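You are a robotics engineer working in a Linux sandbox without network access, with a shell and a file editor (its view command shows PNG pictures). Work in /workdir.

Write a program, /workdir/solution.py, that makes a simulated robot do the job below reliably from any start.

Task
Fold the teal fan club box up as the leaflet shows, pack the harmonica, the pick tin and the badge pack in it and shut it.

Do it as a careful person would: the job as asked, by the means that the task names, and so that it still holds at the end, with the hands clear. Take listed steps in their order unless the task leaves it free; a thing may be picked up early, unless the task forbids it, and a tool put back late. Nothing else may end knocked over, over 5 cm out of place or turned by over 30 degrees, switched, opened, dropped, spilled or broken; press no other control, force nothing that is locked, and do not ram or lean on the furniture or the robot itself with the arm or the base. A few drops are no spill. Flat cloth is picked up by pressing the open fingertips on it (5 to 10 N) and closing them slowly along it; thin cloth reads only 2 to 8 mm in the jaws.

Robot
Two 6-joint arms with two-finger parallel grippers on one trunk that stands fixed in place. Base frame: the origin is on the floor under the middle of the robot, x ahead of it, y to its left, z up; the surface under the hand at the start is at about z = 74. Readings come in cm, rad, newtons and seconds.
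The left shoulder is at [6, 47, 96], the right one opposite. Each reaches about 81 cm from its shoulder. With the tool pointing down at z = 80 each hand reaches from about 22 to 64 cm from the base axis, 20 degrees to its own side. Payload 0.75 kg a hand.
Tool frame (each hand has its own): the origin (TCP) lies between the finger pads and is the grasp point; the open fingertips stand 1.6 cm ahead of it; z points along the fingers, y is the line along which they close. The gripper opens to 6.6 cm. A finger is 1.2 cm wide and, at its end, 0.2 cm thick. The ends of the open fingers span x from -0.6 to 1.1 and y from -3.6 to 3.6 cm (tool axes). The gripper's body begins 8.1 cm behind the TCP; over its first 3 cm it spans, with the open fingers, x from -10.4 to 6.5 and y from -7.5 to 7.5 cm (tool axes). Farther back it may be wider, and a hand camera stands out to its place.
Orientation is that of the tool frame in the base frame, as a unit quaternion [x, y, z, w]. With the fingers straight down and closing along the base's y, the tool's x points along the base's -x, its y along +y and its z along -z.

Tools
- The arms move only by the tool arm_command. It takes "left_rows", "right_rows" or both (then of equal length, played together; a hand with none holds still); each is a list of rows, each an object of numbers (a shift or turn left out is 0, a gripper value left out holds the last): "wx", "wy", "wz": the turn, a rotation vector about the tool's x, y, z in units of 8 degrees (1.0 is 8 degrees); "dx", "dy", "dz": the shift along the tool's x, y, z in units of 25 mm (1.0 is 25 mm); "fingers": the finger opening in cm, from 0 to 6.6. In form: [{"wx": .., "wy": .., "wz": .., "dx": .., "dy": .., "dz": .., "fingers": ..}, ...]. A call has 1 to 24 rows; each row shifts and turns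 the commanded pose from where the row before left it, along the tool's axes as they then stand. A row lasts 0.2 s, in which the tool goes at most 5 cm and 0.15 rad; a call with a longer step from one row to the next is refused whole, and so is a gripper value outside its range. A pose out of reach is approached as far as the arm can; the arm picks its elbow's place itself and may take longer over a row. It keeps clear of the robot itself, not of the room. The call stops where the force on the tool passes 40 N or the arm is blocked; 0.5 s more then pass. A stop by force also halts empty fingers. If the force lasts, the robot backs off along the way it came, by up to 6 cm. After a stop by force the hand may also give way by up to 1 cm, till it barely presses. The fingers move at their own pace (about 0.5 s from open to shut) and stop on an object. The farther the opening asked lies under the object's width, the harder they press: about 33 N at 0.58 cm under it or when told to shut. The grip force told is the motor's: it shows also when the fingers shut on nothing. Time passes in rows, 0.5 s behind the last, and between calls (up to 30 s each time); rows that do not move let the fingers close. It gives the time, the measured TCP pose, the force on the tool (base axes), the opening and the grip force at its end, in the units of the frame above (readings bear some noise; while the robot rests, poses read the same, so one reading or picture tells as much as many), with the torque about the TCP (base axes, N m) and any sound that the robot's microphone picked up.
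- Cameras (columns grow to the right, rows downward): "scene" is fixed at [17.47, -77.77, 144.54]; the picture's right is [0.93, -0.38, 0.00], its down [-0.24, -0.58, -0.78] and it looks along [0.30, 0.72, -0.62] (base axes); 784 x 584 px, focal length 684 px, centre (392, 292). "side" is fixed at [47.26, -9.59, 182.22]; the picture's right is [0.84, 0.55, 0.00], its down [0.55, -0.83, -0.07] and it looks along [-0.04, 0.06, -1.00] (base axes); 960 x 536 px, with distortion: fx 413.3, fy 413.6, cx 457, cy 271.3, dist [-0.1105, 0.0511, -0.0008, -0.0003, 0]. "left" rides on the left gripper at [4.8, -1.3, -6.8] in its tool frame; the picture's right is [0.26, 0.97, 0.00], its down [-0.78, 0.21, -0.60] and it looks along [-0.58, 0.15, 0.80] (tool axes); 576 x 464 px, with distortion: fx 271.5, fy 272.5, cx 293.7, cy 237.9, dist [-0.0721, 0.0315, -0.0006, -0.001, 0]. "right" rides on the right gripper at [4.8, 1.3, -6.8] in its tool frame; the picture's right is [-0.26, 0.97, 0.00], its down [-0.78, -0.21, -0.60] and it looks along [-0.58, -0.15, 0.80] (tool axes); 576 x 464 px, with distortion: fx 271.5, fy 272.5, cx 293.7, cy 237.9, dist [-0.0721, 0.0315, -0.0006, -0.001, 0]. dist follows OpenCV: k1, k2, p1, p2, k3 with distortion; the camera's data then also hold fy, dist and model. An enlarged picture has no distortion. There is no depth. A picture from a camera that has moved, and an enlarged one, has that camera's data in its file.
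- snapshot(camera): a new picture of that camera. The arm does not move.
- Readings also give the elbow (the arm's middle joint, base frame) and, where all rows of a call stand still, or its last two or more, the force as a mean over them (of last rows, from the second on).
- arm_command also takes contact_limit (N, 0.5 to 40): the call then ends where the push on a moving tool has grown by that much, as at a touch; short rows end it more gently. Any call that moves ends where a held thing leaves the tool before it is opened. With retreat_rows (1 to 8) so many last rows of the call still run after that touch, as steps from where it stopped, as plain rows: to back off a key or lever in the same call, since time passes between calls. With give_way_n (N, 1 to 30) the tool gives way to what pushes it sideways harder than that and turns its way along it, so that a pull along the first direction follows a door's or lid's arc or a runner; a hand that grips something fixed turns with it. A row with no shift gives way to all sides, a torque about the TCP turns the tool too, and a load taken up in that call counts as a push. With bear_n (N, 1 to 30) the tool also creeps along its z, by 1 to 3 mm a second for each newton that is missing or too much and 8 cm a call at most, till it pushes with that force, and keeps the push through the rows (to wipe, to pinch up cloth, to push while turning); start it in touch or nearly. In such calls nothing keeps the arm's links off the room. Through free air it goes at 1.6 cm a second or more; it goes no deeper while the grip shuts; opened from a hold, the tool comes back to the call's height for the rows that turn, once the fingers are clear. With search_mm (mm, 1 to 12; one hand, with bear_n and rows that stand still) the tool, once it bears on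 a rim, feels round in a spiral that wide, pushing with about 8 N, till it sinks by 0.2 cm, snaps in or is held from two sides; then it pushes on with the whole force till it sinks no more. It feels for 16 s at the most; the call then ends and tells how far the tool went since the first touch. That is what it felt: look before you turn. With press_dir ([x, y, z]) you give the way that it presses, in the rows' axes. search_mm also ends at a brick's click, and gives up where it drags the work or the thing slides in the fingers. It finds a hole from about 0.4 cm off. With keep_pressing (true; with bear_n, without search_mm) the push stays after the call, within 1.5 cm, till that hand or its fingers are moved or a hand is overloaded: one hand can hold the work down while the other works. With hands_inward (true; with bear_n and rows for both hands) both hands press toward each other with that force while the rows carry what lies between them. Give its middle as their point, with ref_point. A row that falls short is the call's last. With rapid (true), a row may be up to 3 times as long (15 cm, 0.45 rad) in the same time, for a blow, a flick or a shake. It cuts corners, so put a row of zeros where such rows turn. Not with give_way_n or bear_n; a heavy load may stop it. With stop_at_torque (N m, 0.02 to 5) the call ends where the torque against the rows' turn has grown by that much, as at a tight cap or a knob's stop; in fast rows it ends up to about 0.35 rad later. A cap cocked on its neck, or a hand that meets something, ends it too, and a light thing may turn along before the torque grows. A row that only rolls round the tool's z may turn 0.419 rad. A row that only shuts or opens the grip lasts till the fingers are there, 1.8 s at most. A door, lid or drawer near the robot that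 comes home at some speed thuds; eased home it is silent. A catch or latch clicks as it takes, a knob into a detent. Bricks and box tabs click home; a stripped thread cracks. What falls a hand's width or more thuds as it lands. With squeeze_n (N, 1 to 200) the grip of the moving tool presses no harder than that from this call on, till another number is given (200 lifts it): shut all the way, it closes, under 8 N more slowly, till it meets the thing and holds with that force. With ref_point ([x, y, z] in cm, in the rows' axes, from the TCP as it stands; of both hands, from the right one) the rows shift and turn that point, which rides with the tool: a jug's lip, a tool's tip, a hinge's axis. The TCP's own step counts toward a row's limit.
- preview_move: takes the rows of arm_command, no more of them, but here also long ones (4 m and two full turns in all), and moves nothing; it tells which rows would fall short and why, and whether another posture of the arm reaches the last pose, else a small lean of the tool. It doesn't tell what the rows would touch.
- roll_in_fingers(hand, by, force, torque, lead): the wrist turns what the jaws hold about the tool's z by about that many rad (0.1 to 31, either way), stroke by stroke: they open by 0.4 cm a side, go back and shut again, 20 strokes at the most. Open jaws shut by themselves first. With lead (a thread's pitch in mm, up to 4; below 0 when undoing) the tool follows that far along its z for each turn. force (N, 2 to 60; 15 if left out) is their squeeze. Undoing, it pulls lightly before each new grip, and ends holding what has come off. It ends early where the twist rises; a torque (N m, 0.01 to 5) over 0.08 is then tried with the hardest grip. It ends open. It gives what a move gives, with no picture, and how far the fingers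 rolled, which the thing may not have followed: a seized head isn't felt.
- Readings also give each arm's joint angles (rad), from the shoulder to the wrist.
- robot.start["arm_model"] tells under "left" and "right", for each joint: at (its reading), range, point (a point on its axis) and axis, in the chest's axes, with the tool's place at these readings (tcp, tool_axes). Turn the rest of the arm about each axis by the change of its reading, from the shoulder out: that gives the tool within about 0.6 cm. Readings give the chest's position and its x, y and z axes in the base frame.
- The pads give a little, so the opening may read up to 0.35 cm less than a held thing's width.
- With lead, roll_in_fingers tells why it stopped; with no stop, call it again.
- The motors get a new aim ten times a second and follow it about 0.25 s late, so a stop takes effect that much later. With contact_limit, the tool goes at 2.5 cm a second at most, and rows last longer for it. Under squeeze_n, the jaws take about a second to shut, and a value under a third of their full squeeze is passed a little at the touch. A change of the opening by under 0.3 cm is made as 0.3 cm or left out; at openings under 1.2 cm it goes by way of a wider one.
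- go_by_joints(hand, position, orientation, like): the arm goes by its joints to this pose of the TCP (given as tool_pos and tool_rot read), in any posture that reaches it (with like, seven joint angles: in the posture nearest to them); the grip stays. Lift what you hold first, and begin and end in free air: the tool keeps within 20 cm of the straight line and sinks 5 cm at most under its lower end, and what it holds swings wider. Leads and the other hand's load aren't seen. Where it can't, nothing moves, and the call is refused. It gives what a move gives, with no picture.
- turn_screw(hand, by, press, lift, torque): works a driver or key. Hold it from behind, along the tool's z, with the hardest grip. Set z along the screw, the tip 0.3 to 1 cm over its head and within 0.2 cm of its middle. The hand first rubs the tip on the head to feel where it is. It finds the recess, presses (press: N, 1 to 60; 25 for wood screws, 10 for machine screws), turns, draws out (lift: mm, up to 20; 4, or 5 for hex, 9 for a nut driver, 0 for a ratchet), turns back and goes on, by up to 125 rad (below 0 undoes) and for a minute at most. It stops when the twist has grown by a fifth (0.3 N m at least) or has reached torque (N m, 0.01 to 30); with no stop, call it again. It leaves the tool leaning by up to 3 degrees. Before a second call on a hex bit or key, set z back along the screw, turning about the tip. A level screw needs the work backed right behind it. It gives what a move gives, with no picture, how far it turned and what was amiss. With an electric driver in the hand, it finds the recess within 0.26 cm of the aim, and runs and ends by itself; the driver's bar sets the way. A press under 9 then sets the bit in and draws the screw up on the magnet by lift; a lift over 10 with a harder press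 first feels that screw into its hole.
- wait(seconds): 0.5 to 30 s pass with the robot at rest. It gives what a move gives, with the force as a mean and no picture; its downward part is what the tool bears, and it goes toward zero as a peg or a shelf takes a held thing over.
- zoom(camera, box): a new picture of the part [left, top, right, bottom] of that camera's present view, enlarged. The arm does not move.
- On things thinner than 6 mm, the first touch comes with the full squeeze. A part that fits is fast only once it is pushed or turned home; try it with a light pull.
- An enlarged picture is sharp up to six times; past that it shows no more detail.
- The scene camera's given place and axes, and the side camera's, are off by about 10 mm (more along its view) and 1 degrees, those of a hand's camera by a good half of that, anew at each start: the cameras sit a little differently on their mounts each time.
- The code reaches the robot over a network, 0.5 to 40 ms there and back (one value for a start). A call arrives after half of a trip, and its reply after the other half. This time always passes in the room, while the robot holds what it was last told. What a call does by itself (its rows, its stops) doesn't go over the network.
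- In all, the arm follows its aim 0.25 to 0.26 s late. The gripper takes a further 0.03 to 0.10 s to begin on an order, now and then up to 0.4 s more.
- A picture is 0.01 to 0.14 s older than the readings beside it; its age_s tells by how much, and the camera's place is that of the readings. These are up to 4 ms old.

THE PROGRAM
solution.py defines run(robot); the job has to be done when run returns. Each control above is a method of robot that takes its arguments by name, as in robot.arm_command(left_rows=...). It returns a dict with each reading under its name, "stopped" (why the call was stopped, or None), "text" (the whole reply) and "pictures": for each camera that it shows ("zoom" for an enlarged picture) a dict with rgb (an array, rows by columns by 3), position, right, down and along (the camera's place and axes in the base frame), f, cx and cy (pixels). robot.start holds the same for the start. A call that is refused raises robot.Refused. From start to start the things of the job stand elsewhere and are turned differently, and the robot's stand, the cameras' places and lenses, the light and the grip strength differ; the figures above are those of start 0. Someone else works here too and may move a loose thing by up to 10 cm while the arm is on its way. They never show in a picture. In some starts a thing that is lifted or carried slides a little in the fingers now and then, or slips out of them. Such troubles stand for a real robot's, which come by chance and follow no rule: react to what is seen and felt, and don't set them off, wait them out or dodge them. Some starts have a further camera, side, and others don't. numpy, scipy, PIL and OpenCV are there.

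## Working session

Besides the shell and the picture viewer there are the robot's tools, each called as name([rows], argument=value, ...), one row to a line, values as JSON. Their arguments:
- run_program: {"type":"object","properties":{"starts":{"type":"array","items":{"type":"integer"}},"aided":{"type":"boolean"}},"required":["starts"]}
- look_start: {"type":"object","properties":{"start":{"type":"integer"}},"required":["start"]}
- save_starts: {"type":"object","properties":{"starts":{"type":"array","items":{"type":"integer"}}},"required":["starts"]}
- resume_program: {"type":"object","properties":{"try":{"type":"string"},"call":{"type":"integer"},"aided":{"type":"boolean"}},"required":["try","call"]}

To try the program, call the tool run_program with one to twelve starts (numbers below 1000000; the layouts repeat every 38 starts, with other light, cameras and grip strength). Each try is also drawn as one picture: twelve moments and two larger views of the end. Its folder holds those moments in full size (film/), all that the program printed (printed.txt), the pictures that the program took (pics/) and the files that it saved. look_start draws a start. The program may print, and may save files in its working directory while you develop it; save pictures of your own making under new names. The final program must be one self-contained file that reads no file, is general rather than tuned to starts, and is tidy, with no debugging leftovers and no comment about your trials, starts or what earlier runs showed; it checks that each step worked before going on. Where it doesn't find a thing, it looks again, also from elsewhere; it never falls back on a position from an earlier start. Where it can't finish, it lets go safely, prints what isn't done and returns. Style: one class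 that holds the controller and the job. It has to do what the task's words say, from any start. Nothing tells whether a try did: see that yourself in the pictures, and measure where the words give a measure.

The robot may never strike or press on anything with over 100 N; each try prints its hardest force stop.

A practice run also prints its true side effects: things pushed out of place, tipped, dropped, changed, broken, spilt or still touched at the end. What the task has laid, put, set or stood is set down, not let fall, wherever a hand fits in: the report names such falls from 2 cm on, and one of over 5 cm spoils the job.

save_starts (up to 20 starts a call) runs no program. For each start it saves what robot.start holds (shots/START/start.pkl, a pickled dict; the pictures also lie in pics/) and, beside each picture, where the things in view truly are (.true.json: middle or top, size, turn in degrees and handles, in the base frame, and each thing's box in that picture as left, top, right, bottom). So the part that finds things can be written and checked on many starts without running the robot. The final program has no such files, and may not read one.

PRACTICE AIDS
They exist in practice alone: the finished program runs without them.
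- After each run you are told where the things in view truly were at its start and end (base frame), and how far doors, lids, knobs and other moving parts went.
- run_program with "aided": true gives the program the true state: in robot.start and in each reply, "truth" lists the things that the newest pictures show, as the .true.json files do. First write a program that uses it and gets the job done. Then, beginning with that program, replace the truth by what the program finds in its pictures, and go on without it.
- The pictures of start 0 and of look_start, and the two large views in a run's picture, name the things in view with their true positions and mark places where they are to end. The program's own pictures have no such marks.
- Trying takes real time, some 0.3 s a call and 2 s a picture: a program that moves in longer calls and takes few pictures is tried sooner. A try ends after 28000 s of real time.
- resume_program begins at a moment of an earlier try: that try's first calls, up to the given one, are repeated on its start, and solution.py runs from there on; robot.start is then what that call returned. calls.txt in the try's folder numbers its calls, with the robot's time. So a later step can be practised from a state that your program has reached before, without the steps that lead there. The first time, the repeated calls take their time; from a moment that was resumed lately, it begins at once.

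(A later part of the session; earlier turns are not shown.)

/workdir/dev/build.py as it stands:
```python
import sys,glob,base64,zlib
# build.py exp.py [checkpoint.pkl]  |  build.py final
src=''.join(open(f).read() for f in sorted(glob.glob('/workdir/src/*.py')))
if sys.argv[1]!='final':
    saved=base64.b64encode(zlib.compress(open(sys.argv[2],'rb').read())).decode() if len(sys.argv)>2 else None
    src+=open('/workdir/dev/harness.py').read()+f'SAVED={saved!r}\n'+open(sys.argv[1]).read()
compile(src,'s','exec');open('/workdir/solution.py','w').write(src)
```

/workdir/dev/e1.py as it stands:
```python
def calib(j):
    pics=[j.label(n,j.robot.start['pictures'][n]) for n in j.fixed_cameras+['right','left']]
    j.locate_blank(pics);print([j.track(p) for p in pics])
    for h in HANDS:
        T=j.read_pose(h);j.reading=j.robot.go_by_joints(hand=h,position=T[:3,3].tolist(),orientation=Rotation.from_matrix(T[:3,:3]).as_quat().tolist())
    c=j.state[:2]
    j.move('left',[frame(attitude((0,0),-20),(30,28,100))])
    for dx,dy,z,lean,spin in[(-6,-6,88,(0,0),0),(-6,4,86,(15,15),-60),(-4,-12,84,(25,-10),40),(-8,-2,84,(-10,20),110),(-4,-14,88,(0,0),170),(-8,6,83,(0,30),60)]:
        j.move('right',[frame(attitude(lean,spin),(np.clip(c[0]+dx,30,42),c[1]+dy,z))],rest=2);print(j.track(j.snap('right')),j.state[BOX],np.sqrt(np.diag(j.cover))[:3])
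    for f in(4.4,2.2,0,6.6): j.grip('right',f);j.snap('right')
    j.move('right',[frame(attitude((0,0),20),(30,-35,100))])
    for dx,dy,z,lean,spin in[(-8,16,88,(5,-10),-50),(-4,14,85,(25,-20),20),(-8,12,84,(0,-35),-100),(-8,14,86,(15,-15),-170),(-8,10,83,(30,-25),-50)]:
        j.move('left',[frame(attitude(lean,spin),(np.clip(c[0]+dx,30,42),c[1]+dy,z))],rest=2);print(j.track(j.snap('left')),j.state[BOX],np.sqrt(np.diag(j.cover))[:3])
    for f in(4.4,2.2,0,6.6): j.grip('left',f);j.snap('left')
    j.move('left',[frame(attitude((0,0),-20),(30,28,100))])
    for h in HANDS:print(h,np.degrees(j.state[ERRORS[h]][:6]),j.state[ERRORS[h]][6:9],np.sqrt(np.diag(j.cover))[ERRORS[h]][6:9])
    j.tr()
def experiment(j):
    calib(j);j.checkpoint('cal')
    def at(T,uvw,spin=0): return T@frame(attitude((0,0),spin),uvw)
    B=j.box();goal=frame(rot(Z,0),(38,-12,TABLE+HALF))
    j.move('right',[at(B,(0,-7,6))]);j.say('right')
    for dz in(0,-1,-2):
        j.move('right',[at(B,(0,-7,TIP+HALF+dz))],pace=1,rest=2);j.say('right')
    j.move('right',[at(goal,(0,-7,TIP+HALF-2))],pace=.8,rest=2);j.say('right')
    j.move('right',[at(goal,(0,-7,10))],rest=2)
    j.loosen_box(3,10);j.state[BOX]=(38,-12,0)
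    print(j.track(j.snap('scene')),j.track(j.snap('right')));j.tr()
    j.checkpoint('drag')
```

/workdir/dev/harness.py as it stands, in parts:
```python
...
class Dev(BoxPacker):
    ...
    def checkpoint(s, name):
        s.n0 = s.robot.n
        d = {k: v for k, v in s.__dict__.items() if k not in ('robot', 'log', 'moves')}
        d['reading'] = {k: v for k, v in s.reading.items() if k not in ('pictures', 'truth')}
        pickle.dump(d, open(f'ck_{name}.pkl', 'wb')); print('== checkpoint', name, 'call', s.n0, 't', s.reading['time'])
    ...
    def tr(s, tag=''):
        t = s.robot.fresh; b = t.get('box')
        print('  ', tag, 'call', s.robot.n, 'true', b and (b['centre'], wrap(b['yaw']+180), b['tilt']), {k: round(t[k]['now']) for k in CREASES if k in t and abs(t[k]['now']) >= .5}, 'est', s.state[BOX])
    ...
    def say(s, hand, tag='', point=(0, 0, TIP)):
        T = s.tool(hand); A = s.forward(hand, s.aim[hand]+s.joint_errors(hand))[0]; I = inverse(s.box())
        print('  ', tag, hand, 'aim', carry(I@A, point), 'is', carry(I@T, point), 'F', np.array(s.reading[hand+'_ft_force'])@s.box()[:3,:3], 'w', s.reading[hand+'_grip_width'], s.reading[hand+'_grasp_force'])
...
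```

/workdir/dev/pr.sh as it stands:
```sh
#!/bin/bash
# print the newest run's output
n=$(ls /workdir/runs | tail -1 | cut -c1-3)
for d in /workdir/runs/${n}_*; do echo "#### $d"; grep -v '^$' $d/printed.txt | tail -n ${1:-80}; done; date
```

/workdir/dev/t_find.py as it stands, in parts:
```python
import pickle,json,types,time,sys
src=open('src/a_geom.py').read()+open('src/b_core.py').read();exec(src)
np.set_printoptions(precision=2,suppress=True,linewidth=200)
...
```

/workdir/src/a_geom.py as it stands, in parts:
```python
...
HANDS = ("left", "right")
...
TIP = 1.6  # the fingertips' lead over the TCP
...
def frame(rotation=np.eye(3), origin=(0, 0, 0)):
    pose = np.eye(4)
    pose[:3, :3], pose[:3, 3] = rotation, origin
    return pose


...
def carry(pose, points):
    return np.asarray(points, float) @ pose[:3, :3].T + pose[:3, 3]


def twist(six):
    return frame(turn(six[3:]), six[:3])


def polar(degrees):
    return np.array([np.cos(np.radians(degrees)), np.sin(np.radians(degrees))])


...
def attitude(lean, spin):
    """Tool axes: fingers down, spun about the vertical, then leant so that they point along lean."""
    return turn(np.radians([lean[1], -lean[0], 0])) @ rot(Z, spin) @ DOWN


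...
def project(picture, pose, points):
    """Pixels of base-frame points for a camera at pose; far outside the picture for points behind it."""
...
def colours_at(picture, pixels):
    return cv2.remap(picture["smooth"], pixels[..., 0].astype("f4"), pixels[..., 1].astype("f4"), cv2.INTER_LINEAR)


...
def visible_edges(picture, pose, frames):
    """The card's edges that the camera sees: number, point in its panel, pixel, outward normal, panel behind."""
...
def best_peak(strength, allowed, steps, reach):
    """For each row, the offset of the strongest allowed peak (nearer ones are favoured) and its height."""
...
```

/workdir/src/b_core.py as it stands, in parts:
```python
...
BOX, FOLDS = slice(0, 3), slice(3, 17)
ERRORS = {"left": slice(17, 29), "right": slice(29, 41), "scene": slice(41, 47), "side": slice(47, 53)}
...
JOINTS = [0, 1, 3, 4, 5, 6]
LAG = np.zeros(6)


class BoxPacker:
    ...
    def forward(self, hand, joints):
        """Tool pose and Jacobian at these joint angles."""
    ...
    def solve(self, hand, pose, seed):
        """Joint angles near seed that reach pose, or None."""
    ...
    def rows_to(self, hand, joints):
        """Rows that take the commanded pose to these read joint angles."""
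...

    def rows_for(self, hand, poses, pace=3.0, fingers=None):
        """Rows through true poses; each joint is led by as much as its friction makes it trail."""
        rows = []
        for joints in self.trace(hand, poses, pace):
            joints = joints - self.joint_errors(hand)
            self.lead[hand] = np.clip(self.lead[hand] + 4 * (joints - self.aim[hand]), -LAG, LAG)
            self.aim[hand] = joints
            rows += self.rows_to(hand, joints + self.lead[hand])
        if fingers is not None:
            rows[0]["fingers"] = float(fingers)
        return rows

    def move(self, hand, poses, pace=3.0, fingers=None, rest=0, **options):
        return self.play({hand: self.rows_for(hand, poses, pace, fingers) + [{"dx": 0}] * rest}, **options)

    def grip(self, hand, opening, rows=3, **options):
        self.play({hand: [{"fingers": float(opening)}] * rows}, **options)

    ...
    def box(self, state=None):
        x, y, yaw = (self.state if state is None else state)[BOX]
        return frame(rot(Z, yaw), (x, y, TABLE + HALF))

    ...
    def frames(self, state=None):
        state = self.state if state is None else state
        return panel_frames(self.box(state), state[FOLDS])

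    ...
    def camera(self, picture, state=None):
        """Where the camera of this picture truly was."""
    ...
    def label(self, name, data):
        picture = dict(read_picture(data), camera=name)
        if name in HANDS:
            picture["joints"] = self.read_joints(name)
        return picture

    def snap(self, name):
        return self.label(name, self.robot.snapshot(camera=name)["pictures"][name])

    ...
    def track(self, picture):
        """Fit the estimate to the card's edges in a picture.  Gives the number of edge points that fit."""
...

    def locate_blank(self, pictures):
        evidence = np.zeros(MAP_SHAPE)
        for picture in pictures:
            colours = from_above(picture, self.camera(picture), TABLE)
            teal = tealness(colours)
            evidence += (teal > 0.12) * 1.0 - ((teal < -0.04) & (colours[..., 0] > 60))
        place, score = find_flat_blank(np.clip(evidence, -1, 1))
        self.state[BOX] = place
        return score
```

run_program(starts=[0,2], aided=true)

```text
start 0: the program ran to its end; ended at 69 s after 51 calls; force stops 1, the hardest at 40 N; side effects: none; picture: runs/006_start0/film.png
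truly, at the start (base frame, cm): teal fan club box middle [45.3, -9.6, 74.2], turned -168.0 degrees; harmonica middle [32.6, 18.8, 75.8], turned -66.0 degrees; teal fan club box inside top [45.4, -9.8, 74.3], turned -168.0 degrees; pick tin middle [39.9, 22.1, 75.8], turned -66.0 degrees; badge pack middle [48.6, 26.0, 75.9], turned -66.0 degrees; teal fan club box right side middle [34.9, -11.8, 74.2], turned to -0.0 degrees (shut 90.0, open 0.0); teal fan club box right front ear middle [32.6, -0.8, 74.2], turned to -0.0 degrees (shut 90.0, open 0.0); teal fan club box front wall middle [43.1, 1.3, 74.2], turned to -0.0 degrees (shut 90.0, open 0.0); teal fan club box right back ear middle [37.2, -22.7, 74.2], turned to -0.0 degrees (shut 90.0, open 0.0); teal fan club box wall top middle [42.5, 4.1, 74.2], turned to -0.0 degrees (shut 90.0, open 0.0); teal fan club box inner wall middle [41.9, 6.8, 74.2], turned to 0.0 degrees (shut 90.0, open 0.0); teal fan club box back wall middle [47.6, -20.6, 74.2], turned to -0.1 degrees (shut 90.0, open 0.0); teal fan club box left side middle [55.8, -7.4, 74.2], turned to -0.0 degrees (shut 90.0, open 0.0); teal fan club box left front ear middle [53.5, 3.6, 74.2], turned to -0.0 degrees (shut 90.0, open 0.0); picking board middle [41.3, 22.7, 74.4], turned -66.0 degrees; teal fan club box right lid wing middle [40.4, -33.3, 74.1], turned to 0.0 degrees (shut 90.0, open 0.0)
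truly, at the end (base frame, cm): teal fan club box middle [40.1, -11.5, 74.1], turned -171.0 degrees; harmonica middle [32.6, 18.8, 75.8], turned -66.0 degrees; teal fan club box inside top [40.1, -11.7, 74.3], turned -171.0 degrees; pick tin middle [39.9, 22.1, 75.8], turned -66.0 degrees; badge pack middle [48.6, 26.0, 75.9], turned -66.0 degrees; teal fan club box back wall middle [41.8, -22.6, 74.1], turned to 0.0 degrees (shut 90.0, open 0.0); teal fan club box right back ear middle [31.3, -24.2, 74.2], turned to 0.8 degrees (shut 90.0, open 0.0); teal fan club box right side middle [29.5, -13.2, 74.2], turned to 0.4 degrees (shut 90.0, open 0.0); teal fan club box left back ear middle [52.3, -20.9, 74.2], turned to 0.8 degrees (shut 90.0, open 0.0); teal fan club box lid middle [43.4, -33.1, 74.1], turned to -0.0 degrees (shut 90.0, open 0.0); teal fan club box left side middle [50.6, -9.9, 74.2], turned to 0.4 degrees (shut 90.0, open 0.0); teal fan club box right lid wing middle [33.9, -34.9, 74.2], turned to 0.2 degrees (shut 90.0, open 0.0); teal fan club box front wall middle [38.4, -0.5, 74.2], turned to 0.0 degrees (shut 90.0, open 0.0); teal fan club box left lid wing middle [53.0, -31.9, 74.2], turned to 0.2 degrees (shut 90.0, open 0.0); teal fan club box right front ear middle [27.8, -2.0, 74.2], turned to 0.0 degrees (shut 90.0, open 0.0); teal fan club box wall top middle [37.9, 2.3, 74.2], turned to 0.0 degrees (shut 90.0, open 0.0)
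truly, parts that move: teal fan club box right side turns from 90 (shut) to 0 (open) degrees: -0 at the start, -0 to 0.4 on the way, 0.4 at the end; teal fan club box right front ear turns from 90 (shut) to 0 (open) degrees: -0 at the start, -0 to -0 on the way, 0 at the end; teal fan club box front wall turns from 90 (shut) to 0 (open) degrees: -0 at the start, -0 to 0.2 on the way, 0 at the end; teal fan club box right back ear turns from 90 (shut) to 0 (open) degrees: -0 at the start, -0 to 0.8 on the way, 0.8 at the end; teal fan club box wall top turns from 90 (shut) to 0 (open) degrees: -0 at the start, -0 to -0 on the way, 0 at the end; teal fan club box inner wall turns from 90 (shut) to 0 (open) degrees: 0 at the start, 0 to 0 on the way, 0 at the end; teal fan club box back wall turns from 90 (shut) to 0 (open) degrees: -0.1 at the start, -0.1 to 0.1 on the way, 0 at the end; teal fan club box left side turns from 90 (shut) to 0 (open) degrees: -0 at the start, -0 to 0.4 on the way, 0.4 at the end

start 2: the program ran to its end; ended at 69 s after 51 calls; force stops 1, the hardest at 45 N; side effects: none; picture: runs/006_start2/film.png
truly, at the start (base frame, cm): teal fan club box middle [39.8, -9.8, 74.1], turned 174.0 degrees; harmonica middle [49.1, 19.6, 75.8], turned 95.0 degrees; teal fan club box inside top [39.8, -9.9, 74.3], turned 174.0 degrees; pick tin middle [41.1, 18.8, 75.8], turned 95.0 degrees; badge pack middle [31.6, 18.0, 75.9], turned 95.0 degrees; teal fan club box right side middle [29.2, -8.7, 74.1], turned to -0.0 degrees (shut 90.0, open 0.0); teal fan club box right front ear middle [30.3, 2.5, 74.1], turned to -0.0 degrees (shut 90.0, open 0.0); teal fan club box right back ear middle [28.1, -19.8, 74.1],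 turned to 0.0 degrees (shut 90.0, open 0.0); picking board middle [39.6, 18.7, 74.4], turned 95.0 degrees; teal fan club box front wall middle [40.9, 1.3, 74.1], turned to -0.0 degrees (shut 90.0, open 0.0); teal fan club box back wall middle [38.7, -20.9, 74.1], turned to -0.0 degrees (shut 90.0, open 0.0); teal fan club box wall top middle [41.2, 4.2, 74.1], turned to -0.0 degrees (shut 90.0, open 0.0); teal fan club box inner wall middle [41.5, 7.0, 74.1], turned to 0.0 degrees (shut 90.0, open 0.0); teal fan club box left side middle [50.4, -10.8, 74.1], turned to -0.0 degrees (shut 90.0, open 0.0); teal fan club box right lid wing middle [28.0, -30.9, 74.1], turned to 0.0 degrees (shut 90.0, open 0.0); teal fan club box left front ear middle [51.5, 0.4, 74.1], turned to -0.0 degrees (shut 90.0, open 0.0)
truly, at the end (base frame, cm): teal fan club box middle [39.1, -10.8, 74.2], turned 175.0 degrees; harmonica middle [49.1, 19.6, 75.8], turned 95.0 degrees; teal fan club box inside top [39.1, -11.0, 74.3], turned 175.0 degrees; pick tin middle [41.1, 18.8, 75.8], turned 95.0 degrees; badge pack middle [31.6, 18.0, 75.9], turned 95.0 degrees; teal fan club box back wall middle [38.1, -22.0, 74.1], turned to 0.0 degrees (shut 90.0, open 0.0); teal fan club box right back ear middle [27.5, -20.9, 74.2], turned to 0.2 degrees (shut 90.0, open 0.0); teal fan club box left back ear middle [48.7, -22.9, 74.2], turned to 0.3 degrees (shut 90.0, open 0.0); teal fan club box right side middle [28.5, -9.8, 74.2], turned to 0.1 degrees (shut 90.0, open 0.0); teal fan club box lid middle [37.1, -32.6, 74.2], turned to -0.0 degrees (shut 90.0, open 0.0); teal fan club box left side middle [49.8, -11.8, 74.2], turned to 0.2 degrees (shut 90.0, open 0.0); teal fan club box right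 lid wing middle [27.4, -32.0, 74.2], turned to 0.1 degrees (shut 90.0, open 0.0); teal fan club box left lid wing middle [46.6, -33.8, 74.2], turned to 0.0 degrees (shut 90.0, open 0.0); teal fan club box front wall middle [40.2, 0.3, 74.2], turned to -0.0 degrees (shut 90.0, open 0.0); teal fan club box right front ear middle [29.6, 1.4, 74.2], turned to -0.0 degrees (shut 90.0, open 0.0); teal fan club box wall top middle [40.5, 3.1, 74.2], turned to 0.0 degrees (shut 90.0, open 0.0)
truly, parts that move: teal fan club box right side turns from 90 (shut) to 0 (open) degrees: -0 at the start, -0 to 0.1 on the way, 0.1 at the end; teal fan club box right front ear turns from 90 (shut) to 0 (open) degrees: -0 at the start, -0 to -0 on the way, -0 at the end; teal fan club box right back ear turns from 90 (shut) to 0 (open) degrees: 0 at the start, 0 to 0.2 on the way, 0.2 at the end; teal fan club box front wall turns from 90 (shut) to 0 (open) degrees: -0 at the start, -0 to -0 on the way, -0 at the end; teal fan club box back wall turns from 90 (shut) to 0 (open) degrees: -0 at the start, -0 to 0.1 on the way, 0 at the end; teal fan club box wall top turns from 90 (shut) to 0 (open) degrees: -0 at the start, -0 to -0 on the way, 0 at the end; teal fan club box inner wall turns from 90 (shut) to 0 (open) degrees: 0 at the start, 0 to 0 on the way, 0 at the end; teal fan club box left side turns from 90 (shut) to 0 (open) degrees: -0 at the start, -0 to 0.2 on the way, 0.2 at the end
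```

```bash
cd /workdir; dev/pr.sh
```

```text
#### /workdir/runs/006_start0
[307, 310, 258, 90]
172 [45.54 -9.47 11.74] [0.48 0.49 0.52]
208 [45.65 -9.86 11.66] [0.41 0.38 0.5 ]
131 [45.88 -9.89 11.83] [0.34 0.36 0.47]
78 [45.81 -9.84 11.79] [0.33 0.34 0.45]
82 [45.83 -9.89 11.82] [0.32 0.33 0.45]
84 [45.8  -9.91 11.82] [0.32 0.32 0.45]
207 [45.35 -9.43 12.47] [0.25 0.25 0.34]
127 [45.35 -9.41 12.48] [0.17 0.18 0.22]
182 [45.3  -9.33 12.57] [0.15 0.16 0.17]
104 [45.37 -9.3  12.51] [0.14 0.15 0.16]
177 [45.35 -9.26 12.55] [0.13 0.14 0.15]
left [-0.08  0.57 -0.46 -1.79  1.93  0.98] [-0.01  0.54 -0.  ] [0.05 0.06 0.07]
right [ 2.46  0.39 -0.58 -4.7  -0.66 -0.82] [-0.31  0.17 -0.21] [0.06 0.06 0.06]
    call 43 true ([45.3, -9.6, 74.2], 12.0, 0) {} est [45.35 -9.26 12.55]
== checkpoint cal call 43 t 57.6
    right aim [-0.  -7.   4.4] is [-0.41 -7.39  3.57] F [-5.96 -2.36  0.9 ] w 6.59 0.0
    right aim [-0.   -7.    0.15] is [-0.11 -7.25  0.21] F [-4.7  -1.31 11.9 ] w 6.55 0.0
    right aim [-0.   -7.   -0.85] is [ 0.15 -7.08  0.18] F [-7.26 -3.61 22.8 ] w 6.54 0.0
    right aim [-0.   -7.   -1.85] is [ 0.32 -7.02  0.19] F [-15.27  -6.03  34.1 ] w 6.55 0.1
   STOPPED call 48 stopped in row 13 (right hand): the force on the tool passed its limit at 40 N (the readings are from after the stop); the commanded pose is now the measured one
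    right aim [-5.75 -8.17  0.36] is [-5.72 -8.15  0.36] F [-1.85 -0.51  1.5 ] w 6.59 0.1
270 101
    call 51 true ([40.1, -11.5, 74.1], 9.0, 0) {'near back ear': 1, 'far back ear': 1} est [ 40.18 -11.25   9.45]
== checkpoint drag call 51 t 69.3
#### /workdir/runs/006_start2
[339, 291, 279, 119]
132 [40.82 -9.75 -5.92] [0.45 0.43 0.49]
161 [40.67 -9.58 -5.8 ] [0.38 0.32 0.49]
111 [40.82 -9.71 -5.61] [0.34 0.3  0.44]
85 [40.62 -9.69 -5.78] [0.31 0.29 0.42]
85 [40.62 -9.76 -5.74] [0.31 0.27 0.41]
84 [40.55 -9.78 -5.75] [0.3  0.27 0.41]
200 [40.43 -9.71 -5.62] [0.26 0.23 0.35]
132 [40.35 -9.7  -5.53] [0.19 0.18 0.24]
196 [40.32 -9.74 -5.53] [0.15 0.15 0.17]
95 [40.29 -9.74 -5.49] [0.14 0.15 0.16]
182 [40.29 -9.74 -5.48] [0.13 0.14 0.15]
left [-0.67 -0.39  0.29  2.14 -1.35  1.12] [-0.34 -0.14 -0.28] [0.06 0.06 0.07]
right [ 0.2  -0.53  0.81 -0.6  -2.52  0.25] [ 0.15 -0.9   0.13] [0.06 0.06 0.06]
    call 43 true ([39.8, -9.8, 74.1], -6.0, 0) {} est [40.29 -9.74 -5.48]
== checkpoint cal call 43 t 58.4
    right aim [-0.  -7.   4.4] is [-0.39 -7.63  3.88] F [-4.26 -4.83  2.6 ] w 6.59 0.0
    right aim [-0.   -7.    0.15] is [-0.1  -7.18  0.38] F [-2.43 -3.95 11.3 ] w 6.51 0.0
    right aim [-0.   -7.   -0.85] is [-0.   -7.04  0.36] F [-7.83 -8.49 30.1 ] w 6.47 0.1
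   STOPPED call 47 stopped in row 3 (right hand): the force on the tool passed its limit at 45 N (the readings are from after the stop); the commanded pose is now the measured one
    right aim [ 0.1  -6.93  0.41] is [ 0.08 -6.95  0.35] F [ 0.48 -0.86  3.1 ] w 6.59 0.6
    right aim [-1.4  -9.44 -1.85] is [-0.33 -7.09  0.52] F [ 6.32 12.66 23.4 ] w 6.4 0.0
305 82
    call 51 true ([39.1, -10.8, 74.2], -5.0, 0) {} est [ 39.52 -10.81  -5.31]
== checkpoint drag call 51 t 68.9
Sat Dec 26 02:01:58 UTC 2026
```

```bash
cd /workdir; cat > dev/lib.py <<'E'
import pickle,json,types,time,sys,glob
exec(''.join(open(f).read() for f in sorted(glob.glob('/workdir/src/*.py'))))
np.set_printoptions(precision=2,suppress=True,linewidth=220)
def load(run):
    if '_' not in run: run=sorted(glob.glob(f'/workdir/runs/{run}_*'))[0].split('/')[-1]
    d=pickle.load(open(f'/workdir/runs/{run}/log.pkl','rb'));J=BoxPacker.__new__(BoxPacker);J.arms=d['arms'];J.mount=d['mount']
    for p in d['log']:p['smooth']=cv2.GaussianBlur(p['rgb'].astype('f4'),(0,0),.8)
    return J,d
def draw(J,pic,state,col=(0,0,255),im=None):
    if im is None: im=(255*(pic['rgb'][...,::-1]/255.)**.7).astype('u1').copy()
    F=J.frames(state);i,l,px,n,b=visible_edges(pic,J.camera(pic,state),F)
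    for p in px:cv2.circle(im,tuple((p*16).round().astype(int)),14,col,-1,cv2.LINE_AA,4)
    return im
E
cat > /tmp/lag.py <<'E'
exec(open('dev/lib.py').read())
for run in('006_start0','006_start2'):
    J,d=load(run);prev={}
    for n,h,aim,lead,q,T,C,F in d['moves']:
        if h in prev and abs(aim-prev[h]).max()>1e-3 and n<45:
            qq=J.solve(h,T,q)
            print(n,h[0],'q',aim,'dq',np.degrees(aim-prev[h]).round(0),'lag',np.degrees(aim-qq),'fk',(J.forward(h,q)[0]-T)[:3,3])
        prev[h]=aim
E
python3 /tmp/lag.py
```

```text
6 r q [0.88 0.52 1.56 0.01 0.71 2.02] dq [  9.   3.   2.  -4. -26.  71.] lag [ 0.13 -0.25 -0.17 -0.07 -0.42  0.46] fk [ 0.   -0.05 -0.  ]
8 r q [ 0.79  0.39  1.89 -0.56  0.79  0.57] dq [ -6.  -7.  19. -33.   5. -83.] lag [-0.2  -1.96  0.31 -0.03  0.06 -0.23] fk [-0.05 -0.   -0.05]
10 r q [ 0.66  0.52  1.63  0.55  0.96 -1.48] dq [  -7.    7.  -15.   64.   10. -118.] lag [-0.13 -0.45 -0.75  0.25  0.31  0.06] fk [-0.01 -0.01  0.04]
12 r q [ 0.56  0.36  1.7   0.08  1.1  -2.36] dq [ -6. -10.   4. -27.   8. -51.] lag [-0.08 -1.63  0.07 -0.08  0.08  0.  ] fk [ 0.03 -0.02  0.02]
14 r q [ 0.79  0.59  1.6   0.68  0.66 -0.64] dq [ 13.  13.  -6.  35. -25.  99.] lag [ 0.1  -0.11 -1.26  0.49  0.11 -0.08] fk [-0.02 -0.07 -0.02]
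24 r q [ 0.43 -0.28  2.07  0.08  1.37  0.13] dq [-20. -50.  27. -34.  40.  44.] lag [-0.43 -0.82  0.13  0.02  0.16 -0.05] fk [-0.04  0.01  0.01]
25 l q [ 0.9   0.5   1.46  0.08  0.97 -0.01] dq [ 13.  38. -27.   3. -21. -19.] lag [-0.08 -0.64 -0.04  0.08 -0.9  -0.35] fk [-0.04 -0.03  0.05]
27 l q [ 0.92  0.52  1.66 -0.28  0.4   1.5 ] dq [  2.   1.  11. -20. -32.  86.] lag [ 0.22 -0.32 -0.16 -1.12 -0.13  1.16] fk [-0.03 -0.02 -0.02]
29 l q [ 0.81  0.56  1.63  0.79  0.58 -1.51] dq [  -7.    3.   -1.   61.   10. -172.] lag [-0.13 -0.32 -0.72 -0.28 -0.    0.31] fk [ 0.04 -0.02  0.  ]
31 l q [ 0.95  0.49  1.6  -0.07  0.65 -1.97] dq [  8.  -4.  -2. -49.   4. -26.] lag [ 0.22 -2.06 -0.26 -0.22 -0.49  0.27] fk [ 0.02 -0.03  0.03]
33 l q [ 1.05  0.56  1.71 -0.78  0.27  0.88] dq [  6.   4.   7. -41. -22. 163.] lag [ 0.17 -0.31  0.04 -1.15  0.02  1.4 ] fk [ 0.01 -0.01 -0.  ]
43 l q [ 0.67 -0.16  1.95  0.03  1.32  0.3 ] dq [-22. -41.  14.  47.  60. -33.] lag [-0.05 -1.08 -0.61 -0.05  0.21  0.11] fk [ 0.02 -0.01  0.02]
44 r q [0.6  0.74 1.32 0.08 1.1  0.44] dq [ 10.  58. -43.  -0. -15.  18.] lag [ 0.2  -0.74 -0.38  0.03 -0.16  0.24] fk [-0.01 -0.06 -0.04]
6 r q [ 0.98  0.44  1.68 -0.11  0.7   2.11] dq [  9.   5.  -0.  -7. -26.  74.] lag [ 0.15 -0.38 -0.55 -0.16 -0.21  0.36] fk [0.01 0.03 0.03]
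8 r q [ 0.91  0.32  2.02 -0.66  0.83  0.68] dq [ -4.  -7.  19. -31.   7. -82.] lag [-0.36 -1.57 -0.   -0.03  0.26 -0.71] fk [-0.08 -0.03 -0.03]
10 r q [ 0.76  0.44  1.79  0.51  0.9  -1.48] dq [  -8.    7.  -13.   67.    4. -124.] lag [-0.13 -0.17 -0.85  0.17  0.12 -0.24] fk [ 0.04 -0.03  0.03]
12 r q [ 0.65  0.26  1.86  0.01  1.07 -2.32] dq [ -6. -10.   4. -29.   9. -48.] lag [-0.17 -1.57  0.02 -0.14 -0.07  0.02] fk [ 0.   -0.04 -0.05]
14 r q [ 0.9   0.51  1.74  0.65  0.6  -0.65] dq [ 14.  15.  -7.  36. -27.  96.] lag [ 0.22 -0.53 -0.33  0.3  -0.45 -0.09] fk [-0.04  0.    0.03]
24 r q [ 0.46 -0.27  2.06  0.01  1.4   0.11] dq [-25. -45.  18. -36.  46.  43.] lag [-0.07 -1.16 -0.22 -0.26  0.06  0.06] fk [0.01 0.01 0.  ]
25 l q [0.97 0.43 1.61 0.   0.94 0.05] dq [ 17.  33. -20.   2. -25. -14.] lag [ 0.15 -0.35 -1.02 -0.22 -0.15  0.  ] fk [-0.04  0.01 -0.08]
27 l q [ 1.02  0.46  1.77 -0.47  0.44  1.69] dq [  3.   2.   9. -27. -29.  94.] lag [ 0.11 -0.5  -0.06 -0.01  0.02  0.14] fk [-0.07  0.04 -0.06]
29 l q [ 0.9   0.5   1.77  0.77  0.55 -1.52] dq [  -7.    3.   -0.   71.    6. -184.] lag [-0.05 -0.37 -0.47  0.04  0.31  0.17] fk [-0.03  0.05 -0.07]
31 l q [ 1.05  0.44  1.7  -0.19  0.67 -1.84] dq [  9.  -4.  -4. -55.   7. -18.] lag [ 0.21 -1.81 -0.37 -0.36 -0.33  0.16] fk [-0.01 -0.03  0.06]
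33 l q [ 1.16  0.53  1.79 -1.03  0.36  1.12] dq [  6.   5.   5. -48. -18. 170.] lag [ 0.3  -0.35  0.09  0.04 -0.02  0.18] fk [-0.01 -0.01  0.04]
43 l q [ 0.68 -0.14  1.94 -0.04  1.37  0.3 ] dq [-27. -39.   8.  57.  58. -47.] lag [ 0.05 -1.21 -0.45  0.24 -0.08 -0.01] fk [-0.04  0.01 -0.03]
44 r q [0.73 0.58 1.63 0.01 0.98 0.82] dq [ 15.  49. -25.   0. -24.  41.] lag [ 0.23 -0.27 -0.75 -0.13 -0.31  0.46] fk [-0.05 -0.01  0.02]
```

```bash
cd /workdir; cat > dev/fing.py <<'E'
exec(open('dev/lib.py').read())
from scipy.optimize import least_squares
sets=[]
for run in sys.argv[1:]:
    J,d=load(run)
    for h in HANDS:
        L=[p for p in d['log'] if p['camera']==h and p['call']<44];last=[p for p in d['log'] if p['call']<44][-1];i=np.arange(59)[ERRORS[h]][6:]
        sets.append((J.mount[h],last['state'][i],last['cover'][np.ix_(i,i)],[p for p in L if p['reading'][h+'_grip_width']>2][-4:]))
G=np.array([[1.6,1.1,-.9],[.55,.1,1.6],[.5,0.,1.6],[-.55,.02,1.6],[-1.6,.3,-.9]]);E=[s[1].copy() for s in sets]
segs=[(0,1,10),(2,3,5),(3,4,10)]
def pts(G,w,sg,df=0):
    P=np.vstack([G[a]+((np.arange(n)+1)/(n+1)+df)[:,None]*(G[b]-G[a]) for a,b,n in segs]);return (P+[0,w/2,0])*[1,sg,1]
for reach in(14,8,5,3,3):
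    obs=[]
    for k,(M,e0,C,L) in enumerate(sets):
        for p in L:
            w=p['reading'][p['camera']+'_grip_width']
            for sg in(-1,1):
                T=M@twist(E[k]);px=project(p,T,pts(G,w,sg));t=project(p,T,pts(G,w,sg,.01))-px;n=t[:,::-1]*[1,-1]*-sg;n/=np.linalg.norm(n,axis=1)[:,None]
                if (n[12]*[-sg,0]).sum()<0:n=-n
                st=np.arange(-reach-6,reach+6.01,.5);g=colours_at(p,px[:,None]+st[None,:,None]*n[:,None])[...,1]
                o,sc=best_peak(np.gradient(gaussian_filter1d(g,1,axis=1),axis=1),np.roll(g,-4,1)>1.5*np.roll(g,4,1),st,reach)
                obs.append((k,p,w,sg,px+o[:,None]*n,n,sc>1))
    def res(x):
        g=x[:15].reshape(5,3);e=x[15:].reshape(-1,6)
        return np.concatenate([((project(p,sets[k][0]@twist(e[k]),pts(g,w,sg))-goal)*n).sum(1)*ok/2 for k,p,w,sg,goal,n,ok in obs]+[np.linalg.cholesky(np.linalg.inv(s[2])).T@(e[k]-s[1])*.6 for k,s in enumerate(sets)]+[(g-G).ravel()/.5,(g[[0,4],2]+.9)*100,(g[1:4,2]-g[1,2])*100])
    s=least_squares(res,np.r_[G.ravel(),np.ravel(E)],loss='soft_l1');G=s.x[:15].reshape(5,3);E=list(s.x[15:].reshape(-1,6))
    print(reach,np.median(abs(s.fun[:len(obs)*25]))*2,np.mean([o[-1].mean() for o in obs]),G.round(2).tolist())
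for k,s in enumerate(sets):print(s[1][:3],E[k][:3],np.degrees(E[k][3:]-s[1][3:]))
E
python3 dev/fing.py 006_start0 006_start2
```

```text
14 0.23484936027073028 0.9875 [[1.35, 1.49, -0.9], [0.86, 0.27, 1.57], [0.54, -0.04, 1.57], [-0.25, 0.03, 1.56], [-1.06, 0.25, -0.9]]
8 0.1350801127434833 0.9975 [[1.32, 1.32, -0.9], [0.81, 0.18, 1.66], [0.55, -0.01, 1.66], [-0.17, -0.01, 1.66], [-1.11, 0.26, -0.9]]
5 0.13481117585019098 0.995 [[1.32, 1.33, -0.9], [0.8, 0.19, 1.67], [0.55, 0.0, 1.67], [-0.17, -0.0, 1.67], [-1.11, 0.26, -0.9]]
3 0.12501366083241838 0.9924999999999999 [[1.32, 1.34, -0.9], [0.8, 0.2, 1.67], [0.55, 0.01, 1.67], [-0.17, -0.0, 1.67], [-1.11, 0.26, -0.9]]
3 0.12173536452689643 0.9924999999999999 [[1.32, 1.34, -0.9], [0.8, 0.2, 1.67], [0.55, 0.01, 1.67], [-0.17, -0.0, 1.67], [-1.11, 0.26, -0.9]]
[-0.01  0.54 -0.  ] [0.02 0.36 0.16] [-0.02 -0.19  0.26]
[-0.31  0.17 -0.21] [-0.22  0.09 -0.29] [-0.07 -0.04  0.02]
[-0.34 -0.14 -0.28] [-0.34 -0.1  -0.2 ] [ 0.04  0.15 -0.22]
[ 0.15 -0.9   0.13] [ 0.09 -0.65  0.09] [ 0.07 -0.08  0.18]
```

```bash
cd /workdir; python3 - <<'E'
s=open('src/b_core.py').read()
s=s.replace("LAG = np.zeros(6)\n","""# Silhouette of a finger in the tool frame (y from its inner tip), as straight pieces.
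FINGER_LINES = np.array([[(1.32, 1.34, -0.9), (0.8, 0.2, 1.67)], [(0.55, 0.01, 1.67), (-0.17, 0.0, 1.67)],
                         [(-0.17, 0.0, 1.67), (-1.11, 0.26, -0.9)]])
""")
s=s.replace('''            self.lead[hand] = np.clip(self.lead[hand] + 4 * (joints - self.aim[hand]), -LAG, LAG)
            self.aim[hand] = joints
            rows += self.rows_to(hand, joints + self.lead[hand])
''','''            sag, drag = self.softness(hand, joints)
            self.lead[hand] = np.clip(self.lead[hand] + 3 * (joints - self.aim[hand]), sag - drag, sag + drag)
            self.aim[hand] = joints
            rows += self.rows_to(hand, joints + self.lead[hand])
''')
s=s.replace('''    def rows_for(self''','''    def softness(self, hand, joints):
        """By how much each joint rests off its command through gravity, and trails it through friction."""
        wrist = carry(self.forward(hand, joints)[0], [0, 0, -14]) - self.arms[hand]["points"][1]
        load = np.hypot(*wrist[:2]) / 50
        return (np.radians([0, -1.0 * load, -0.35, 0, -0.08, 0]),
                np.radians([0.16, 0.6 * load, 0.33, 0.12, 0.18, 0.15]))

    def rows_for(self''')
s=s.replace('''    def locate_blank''','''    def sight_fingers(self, picture):
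        """Correct the hand camera's mount from where the open fingers show in its picture."""
        hand = picture["camera"]
        shares = np.linspace(0.15, 0.85, 6)[:, None, None]
        way = np.tile(FINGER_LINES[:, 1] - FINGER_LINES[:, 0], (6, 1))
        points = (FINGER_LINES[:, 0] + shares * way[:3]).reshape(-1, 3) + [0, self.reading[hand + "_grip_width"] / 2, 0]
        points, way = np.vstack([points, points * (1, -1, 1)]), np.vstack([way, way * (1, -1, 1)])
        columns = np.r_[ERRORS[hand]][6:]
        prior, trust = self.state.copy(), np.linalg.inv(self.cover)

        def pixels_of(places, errors):
            return project(picture, self.mount[hand] @ twist(errors), places)

        state = prior.copy()
        for reach in (12, 8, 5, 3, 3):
            pixels = pixels_of(points, state[columns])
            normals = (pixels_of(points + 0.01 * way, state[columns]) - pixels)[:, ::-1] * (-1, 1)
            normals *= (np.sign(points[:, 1]) / np.linalg.norm(normals, axis=1))[:, None]
            steps = np.arange(-reach - 6, reach + 6.01, 0.5)
            green = colours_at(picture, pixels[:, None] + steps[None, :, None] * normals[:, None])[..., 1]
            offset, score = best_peak(np.gradient(gaussian_filter1d(green, 1.0, axis=1), axis=1),
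                                      np.roll(green, -4, 1) > 1.5 * np.roll(green, 4, 1), steps, reach)
            if (score > 1).mean() < 0.7:
                return False
            slopes = np.zeros((len(points), len(state)))
            slopes[:, columns] = np.column_stack([((pixels_of(points, state[columns] + 1e-5 * nudge) - pixels)
                                                   * normals).sum(1) / 1e-5 for nudge in np.eye(6)])
            weight = (score > 1) / (1 + (2 * offset / reach) ** 2) / 2.5 ** 2
            total = trust + slopes.T @ (slopes * weight[:, None])
            state = state + np.linalg.solve(total, slopes.T @ (weight * offset) - trust @ (state - prior))
        self.state, self.cover = state, np.linalg.inv(total)
        return True

    def place(self, point, lean=(0, 0), spin=0, part=(0.25, 0, TIP)):
        """The TCP pose that brings a part of the tool to a point; point, lean and spin are in the box frame."""
        return self.box() @ frame(attitude(lean, spin), point) @ frame(origin=np.negative(part))

    def locate_blank''')
open('src/b_core.py','w').write(s)
s=open('dev/e1.py').read().split('def experiment')[0]
s=s.replace("    for f in(4.4,2.2,0,6.6): j.grip('right',f);j.snap('right')\n","    print(j.sight_fingers(j.snap('right')))\n").replace("    for f in(4.4,2.2,0,6.6): j.grip('left',f);j.snap('left')\n","    print(j.sight_fingers(j.snap('left')))\n")
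s=s.replace("print(j.track(j.snap('right')),j.state[BOX],np.sqrt(np.diag(j.cover))[:3])","j.track(j.snap('right'))").replace("print(j.track(j.snap('left')),j.state[BOX],np.sqrt(np.diag(j.cover))[:3])","j.track(j.snap('left'))")
s+='''
def zoom(j,point,cam='scene',half=14):
    p=j.label(cam,j.start_pics[cam]) if hasattr(j,'start_pics') else None
'''[:0]
open('dev/cal.py','w').write(s)
E
cat dev/cal.py > dev/e2.py; cat >> dev/e2.py <<'E'
def peek(j,tag,hand='right',part=(0.25,0,TIP)):
    j.snap('scene');j.tr(tag);j.say(hand,'',part)
def experiment(j):
    calib(j)
    j.move('left',[j.place((0,5,8),(10,-30),-90),j.place((0,5,2),(10,-30),-90)],fingers=0);j.say('left')
    j.move('left',[j.place((0,5,-.5),(10,-30),-90)],pace=.7,rest=2);j.say('left')
    j.checkpoint('held')
    # near side: wedge
    f=(0.25,-3.3,TIP);P=lambda u,w,l=40:j.place((u,-3,w),(l,0),-90,f)
    j.move('right',[P(-14.2,12),P(-14.2,2)]);j.say('right','',f)
    j.move('right',[P(-14.2,-.35)],pace=.7);j.say('right','',f)
    for u in(-13.2,-12.8,-12.4):
        j.move('right',[P(u,-.35)],pace=.3);peek(j,f'u{u}',part=f)
    j.snap('right')
    arc=lambda a,r,l=40:P(-8.15-r*polar(a)[0],r*polar(a)[1],l)
    j.move('right',[arc(a,4.3) for a in(5,10,15)],pace=.4);peek(j,'15',part=f)
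    for top in(30,60,90,120,140):
        j.move('right',[arc(a,4.2) for a in range(max(20,top-60),top+1,10)],pace=.8);peek(j,f'push{top}',part=f)
        j.move('right',[arc(a,4.2) for a in range(top,max(top-61,4),-10)]+[arc(max(top-60,5),4.2)],pace=.8);peek(j,f'back',part=f)
E
python3 dev/build.py dev/e2.py
```

```text
(no output)
```

run_program(starts=[2], aided=true)

```text
start 2: the program ran to its end; ended at 86 s after 63 calls; force stops 0; side effects: w box is still touched; picture: runs/007_start2/film.png
truly, at the start (base frame, cm): teal fan club box middle [39.8, -9.8, 74.1], turned 174.0 degrees; harmonica middle [49.1, 19.6, 75.8], turned 95.0 degrees; teal fan club box inside top [39.8, -9.9, 74.3], turned 174.0 degrees; pick tin middle [41.1, 18.8, 75.8], turned 95.0 degrees; badge pack middle [31.6, 18.0, 75.9], turned 95.0 degrees; teal fan club box right side middle [29.2, -8.7, 74.1], turned to -0.0 degrees (shut 90.0, open 0.0); teal fan club box right front ear middle [30.3, 2.5, 74.1], turned to -0.0 degrees (shut 90.0, open 0.0); teal fan club box right back ear middle [28.1, -19.8, 74.1], turned to 0.0 degrees (shut 90.0, open 0.0); picking board middle [39.6, 18.7, 74.4], turned 95.0 degrees; teal fan club box front wall middle [40.9, 1.3, 74.1], turned to -0.0 degrees (shut 90.0, open 0.0); teal fan club box back wall middle [38.7, -20.9, 74.1], turned to -0.0 degrees (shut 90.0, open 0.0); teal fan club box wall top middle [41.2, 4.2, 74.1], turned to -0.0 degrees (shut 90.0, open 0.0); teal fan club box inner wall middle [41.5, 7.0, 74.1], turned to 0.0 degrees (shut 90.0, open 0.0); teal fan club box left side middle [50.4, -10.8, 74.1], turned to -0.0 degrees (shut 90.0, open 0.0); teal fan club box right lid wing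 middle [28.0, -30.9, 74.1], turned to 0.0 degrees (shut 90.0, open 0.0); teal fan club box left front ear middle [51.5, 0.4, 74.1], turned to -0.0 degrees (shut 90.0, open 0.0)
truly, at the end (base frame, cm): teal fan club box middle [40.2, -10.4, 74.1], turned 174.0 degrees; harmonica middle [49.1, 19.6, 75.8], turned 95.0 degrees; teal fan club box inside top [40.2, -10.6, 74.3], turned 174.0 degrees; pick tin middle [41.1, 18.8, 75.8], turned 95.0 degrees; badge pack middle [31.6, 18.0, 75.9], turned 95.0 degrees; teal fan club box front wall middle [41.4, 0.7, 74.1], turned to 0.0 degrees (shut 90.0, open 0.0); teal fan club box wall top middle [41.7, 3.5, 74.2], turned to -0.0 degrees (shut 90.0, open 0.0); teal fan club box inner wall middle [42.0, 6.3, 74.2], turned to -0.0 degrees (shut 90.0, open 0.0); teal fan club box right front ear middle [30.8, 1.9, 74.2], turned to 0.0 degrees (shut 90.0, open 0.0); teal fan club box right side middle [29.6, -9.3, 74.2], turned to 0.0 degrees (shut 90.0, open 0.0); teal fan club box left front ear middle [52.0, -0.4, 74.2], turned to 0.0 degrees (shut 90.0, open 0.0); teal fan club box left side middle [50.8, -11.5, 74.2], turned to 0.0 degrees (shut 90.0, open 0.0); teal fan club box right back ear middle [28.5, -20.4, 74.2], turned to 0.1 degrees (shut 90.0, open 0.0); teal fan club box back wall middle [39.1, -21.5, 74.1], turned to 0.0 degrees (shut 90.0, open 0.0); teal fan club box left back ear middle [49.6, -22.6, 74.2], turned to 0.0 degrees (shut 90.0, open 0.0); teal fan club box right lid wing middle [28.3, -31.4, 74.2], turned to 0.0 degrees (shut 90.0, open 0.0)
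truly, parts that move: teal fan club box right side turns from 90 (shut) to 0 (open) degrees: -0 at the start, -0 to -0 on the way, 0 at the end; teal fan club box right front ear turns from 90 (shut) to 0 (open) degrees: -0 at the start, -0 to -0 on the way, 0 at the end; teal fan club box right back ear turns from 90 (shut) to 0 (open) degrees: 0 at the start, 0 to 0.1 on the way, 0.1 at the end; teal fan club box front wall turns from 90 (shut) to 0 (open) degrees: -0 at the start, -0 to -0 on the way, 0 at the end; teal fan club box back wall turns from 90 (shut) to 0 (open) degrees: -0 at the start, -0 to -0 on the way, 0 at the end; teal fan club box wall top turns from 90 (shut) to 0 (open) degrees: -0 at the start, -0 to -0 on the way, -0 at the end; teal fan club box inner wall turns from 90 (shut) to 0 (open) degrees: 0 at the start, 0 to 0 on the way, -0 at the end; teal fan club box left side turns from 90 (shut) to 0 (open) degrees: -0 at the start, -0 to -0 on the way, 0 at the end
```

```bash
cd /workdir; dev/pr.sh
```

```text
#### /workdir/runs/007_start2
[339, 291, 279, 119]
True
True
left [-0.83 -0.54  0.52  2.14 -1.43  0.89] [-0.33 -0.1  -0.26] [0.04 0.03 0.05]
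right [ 0.27 -0.    0.3  -0.64 -2.46 -0.03] [ 0.13 -0.69  0.04] [0.05 0.03 0.04]
    call 29 true ([39.8, -9.8, 74.1], -6.0, 0) {} est [40.39 -9.59 -5.35]
    left aim [-0.01  4.78  2.12] is [-0.34  4.91  1.78] F [-4.45  4.61  2.7 ] w 0.0 21.3
    left aim [-0.01  4.78 -0.38] is [0.18 4.34 0.69] F [-7.66  7.82 11.3 ] w 0.0 21.7
== checkpoint held call 31 t 52.9
   NOTE call 33 right hand out of reach, approached as far as the arm can: row 13 (row 13: the arm would meet the robot's body; short by 0.6 cm and 0.0 rad)
    right aim [-14.2  -3.    2. ] is [-14.41  -2.92   5.19] F [0.48 1.35 3.1 ] w 6.59 0.1
   NOTE call 34 right hand out of reach, approached as far as the arm can: row 1 (row 1: the arm would meet the robot's body; short by 0.6 cm and 0.0 rad)
    right aim [-14.2   -3.    -0.35] is [-14.42  -2.92   5.16] F [-0.12  1.29  1.5 ] w 6.59 0.0
   u-13.2 call 36 true ([40.2, -10.3, 74.1], -6.0, 0) {} est [40.39 -9.59 -5.35]
    right aim [-13.2   -3.    -0.35] is [-13.68  -2.88   5.06] F [-2.79 -0.26  2.8 ] w 6.59 0.0
   u-12.8 call 38 true ([40.2, -10.3, 74.1], -6.0, 0) {} est [40.39 -9.59 -5.35]
    right aim [-12.8   -3.    -0.35] is [-13.26  -2.96   5.05] F [-1.92  0.12  3.1 ] w 6.59 0.1
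   u-12.4 call 40 true ([40.2, -10.4, 74.1], -6.0, 0) {} est [40.39 -9.59 -5.35]
    right aim [-12.4   -3.    -0.35] is [-12.51  -3.21   5.06] F [-0.3  -1.13  1.8 ] w 6.59 0.1
   15 call 43 true ([40.2, -10.4, 74.1], -6.0, 0) {} est [40.39 -9.59 -5.35]
    right aim [-12.3   -3.     1.11] is [-12.43  -3.59   5.98] F [ 1.7   4.38 -3.8 ] w 6.59 0.1
   push30 call 45 true ([40.2, -10.4, 74.1], -6.0, 0) {} est [40.39 -9.59 -5.35]
    right aim [-11.79  -3.     2.1 ] is [-12.02  -3.61   6.88] F [ 0.01 -0.1  -4.3 ] w 6.59 0.1
   back call 47 true ([40.2, -10.4, 74.1], -6.0, 0) {} est [40.39 -9.59 -5.35]
    right aim [-12.34  -3.     0.37] is [-12.58  -3.24   5.69] F [-0.17  0.79  2.3 ] w 6.59 0.1
   push60 call 49 true ([40.2, -10.4, 74.1], -6.0, 0) {} est [40.39 -9.59 -5.35]
    right aim [-10.25  -3.     3.64] is [-10.49  -3.39   8.44] F [-0.05 -0.51 -4.8 ] w 6.59 0.0
   back call 51 true ([40.2, -10.4, 74.1], -6.0, 0) {} est [40.39 -9.59 -5.35]
    right aim [-12.34  -3.     0.37] is [-12.54  -3.42   5.68] F [-0.29  0.98  2.2 ] w 6.59 0.1
   push90 call 53 true ([40.2, -10.4, 74.1], -6.0, 0) {} est [40.39 -9.59 -5.35]
    right aim [-8.15 -3.    4.2 ] is [-8.33 -3.66  8.91] F [-0.64  0.44 -2.4 ] w 6.59 0.0
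   back call 55 true ([40.2, -10.4, 74.1], -6.0, 0) {} est [40.39 -9.59 -5.35]
    right aim [-11.79  -3.     2.1 ] is [-11.85  -3.46   7.34] F [0.54 1.76 1.6 ] w 6.59 0.1
   push120 call 57 true ([40.2, -10.4, 74.1], -6.0, 0) {} est [40.39 -9.59 -5.35]
    right aim [-6.05 -3.    3.64] is [-6.19 -3.49  8.8 ] F [-2.23 -4.03  0.5 ] w 6.59 0.0
   back call 59 true ([40.2, -10.4, 74.1], -6.0, 0) {} est [40.39 -9.59 -5.35]
    right aim [-10.25  -3.     3.64] is [-10.43  -3.49   8.53] F [0.85 2.69 0.7 ] w 6.59 0.0
   push140 call 61 true ([40.2, -10.4, 74.1], -6.0, 0) {} est [40.39 -9.59 -5.35]
    right aim [-4.93 -3.    2.7 ] is [-5.01 -3.61  7.92] F [-2.35 -4.94  1.7 ] w 6.59 0.1
   back call 63 true ([40.2, -10.4, 74.1], -6.0, 0) {} est [40.39 -9.59 -5.35]
    right aim [-8.88 -3.    4.14] is [-9.01 -3.43  9.06] F [ 2.72  6.38 -3.4 ] w 6.59 0.1
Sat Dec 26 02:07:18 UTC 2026
```

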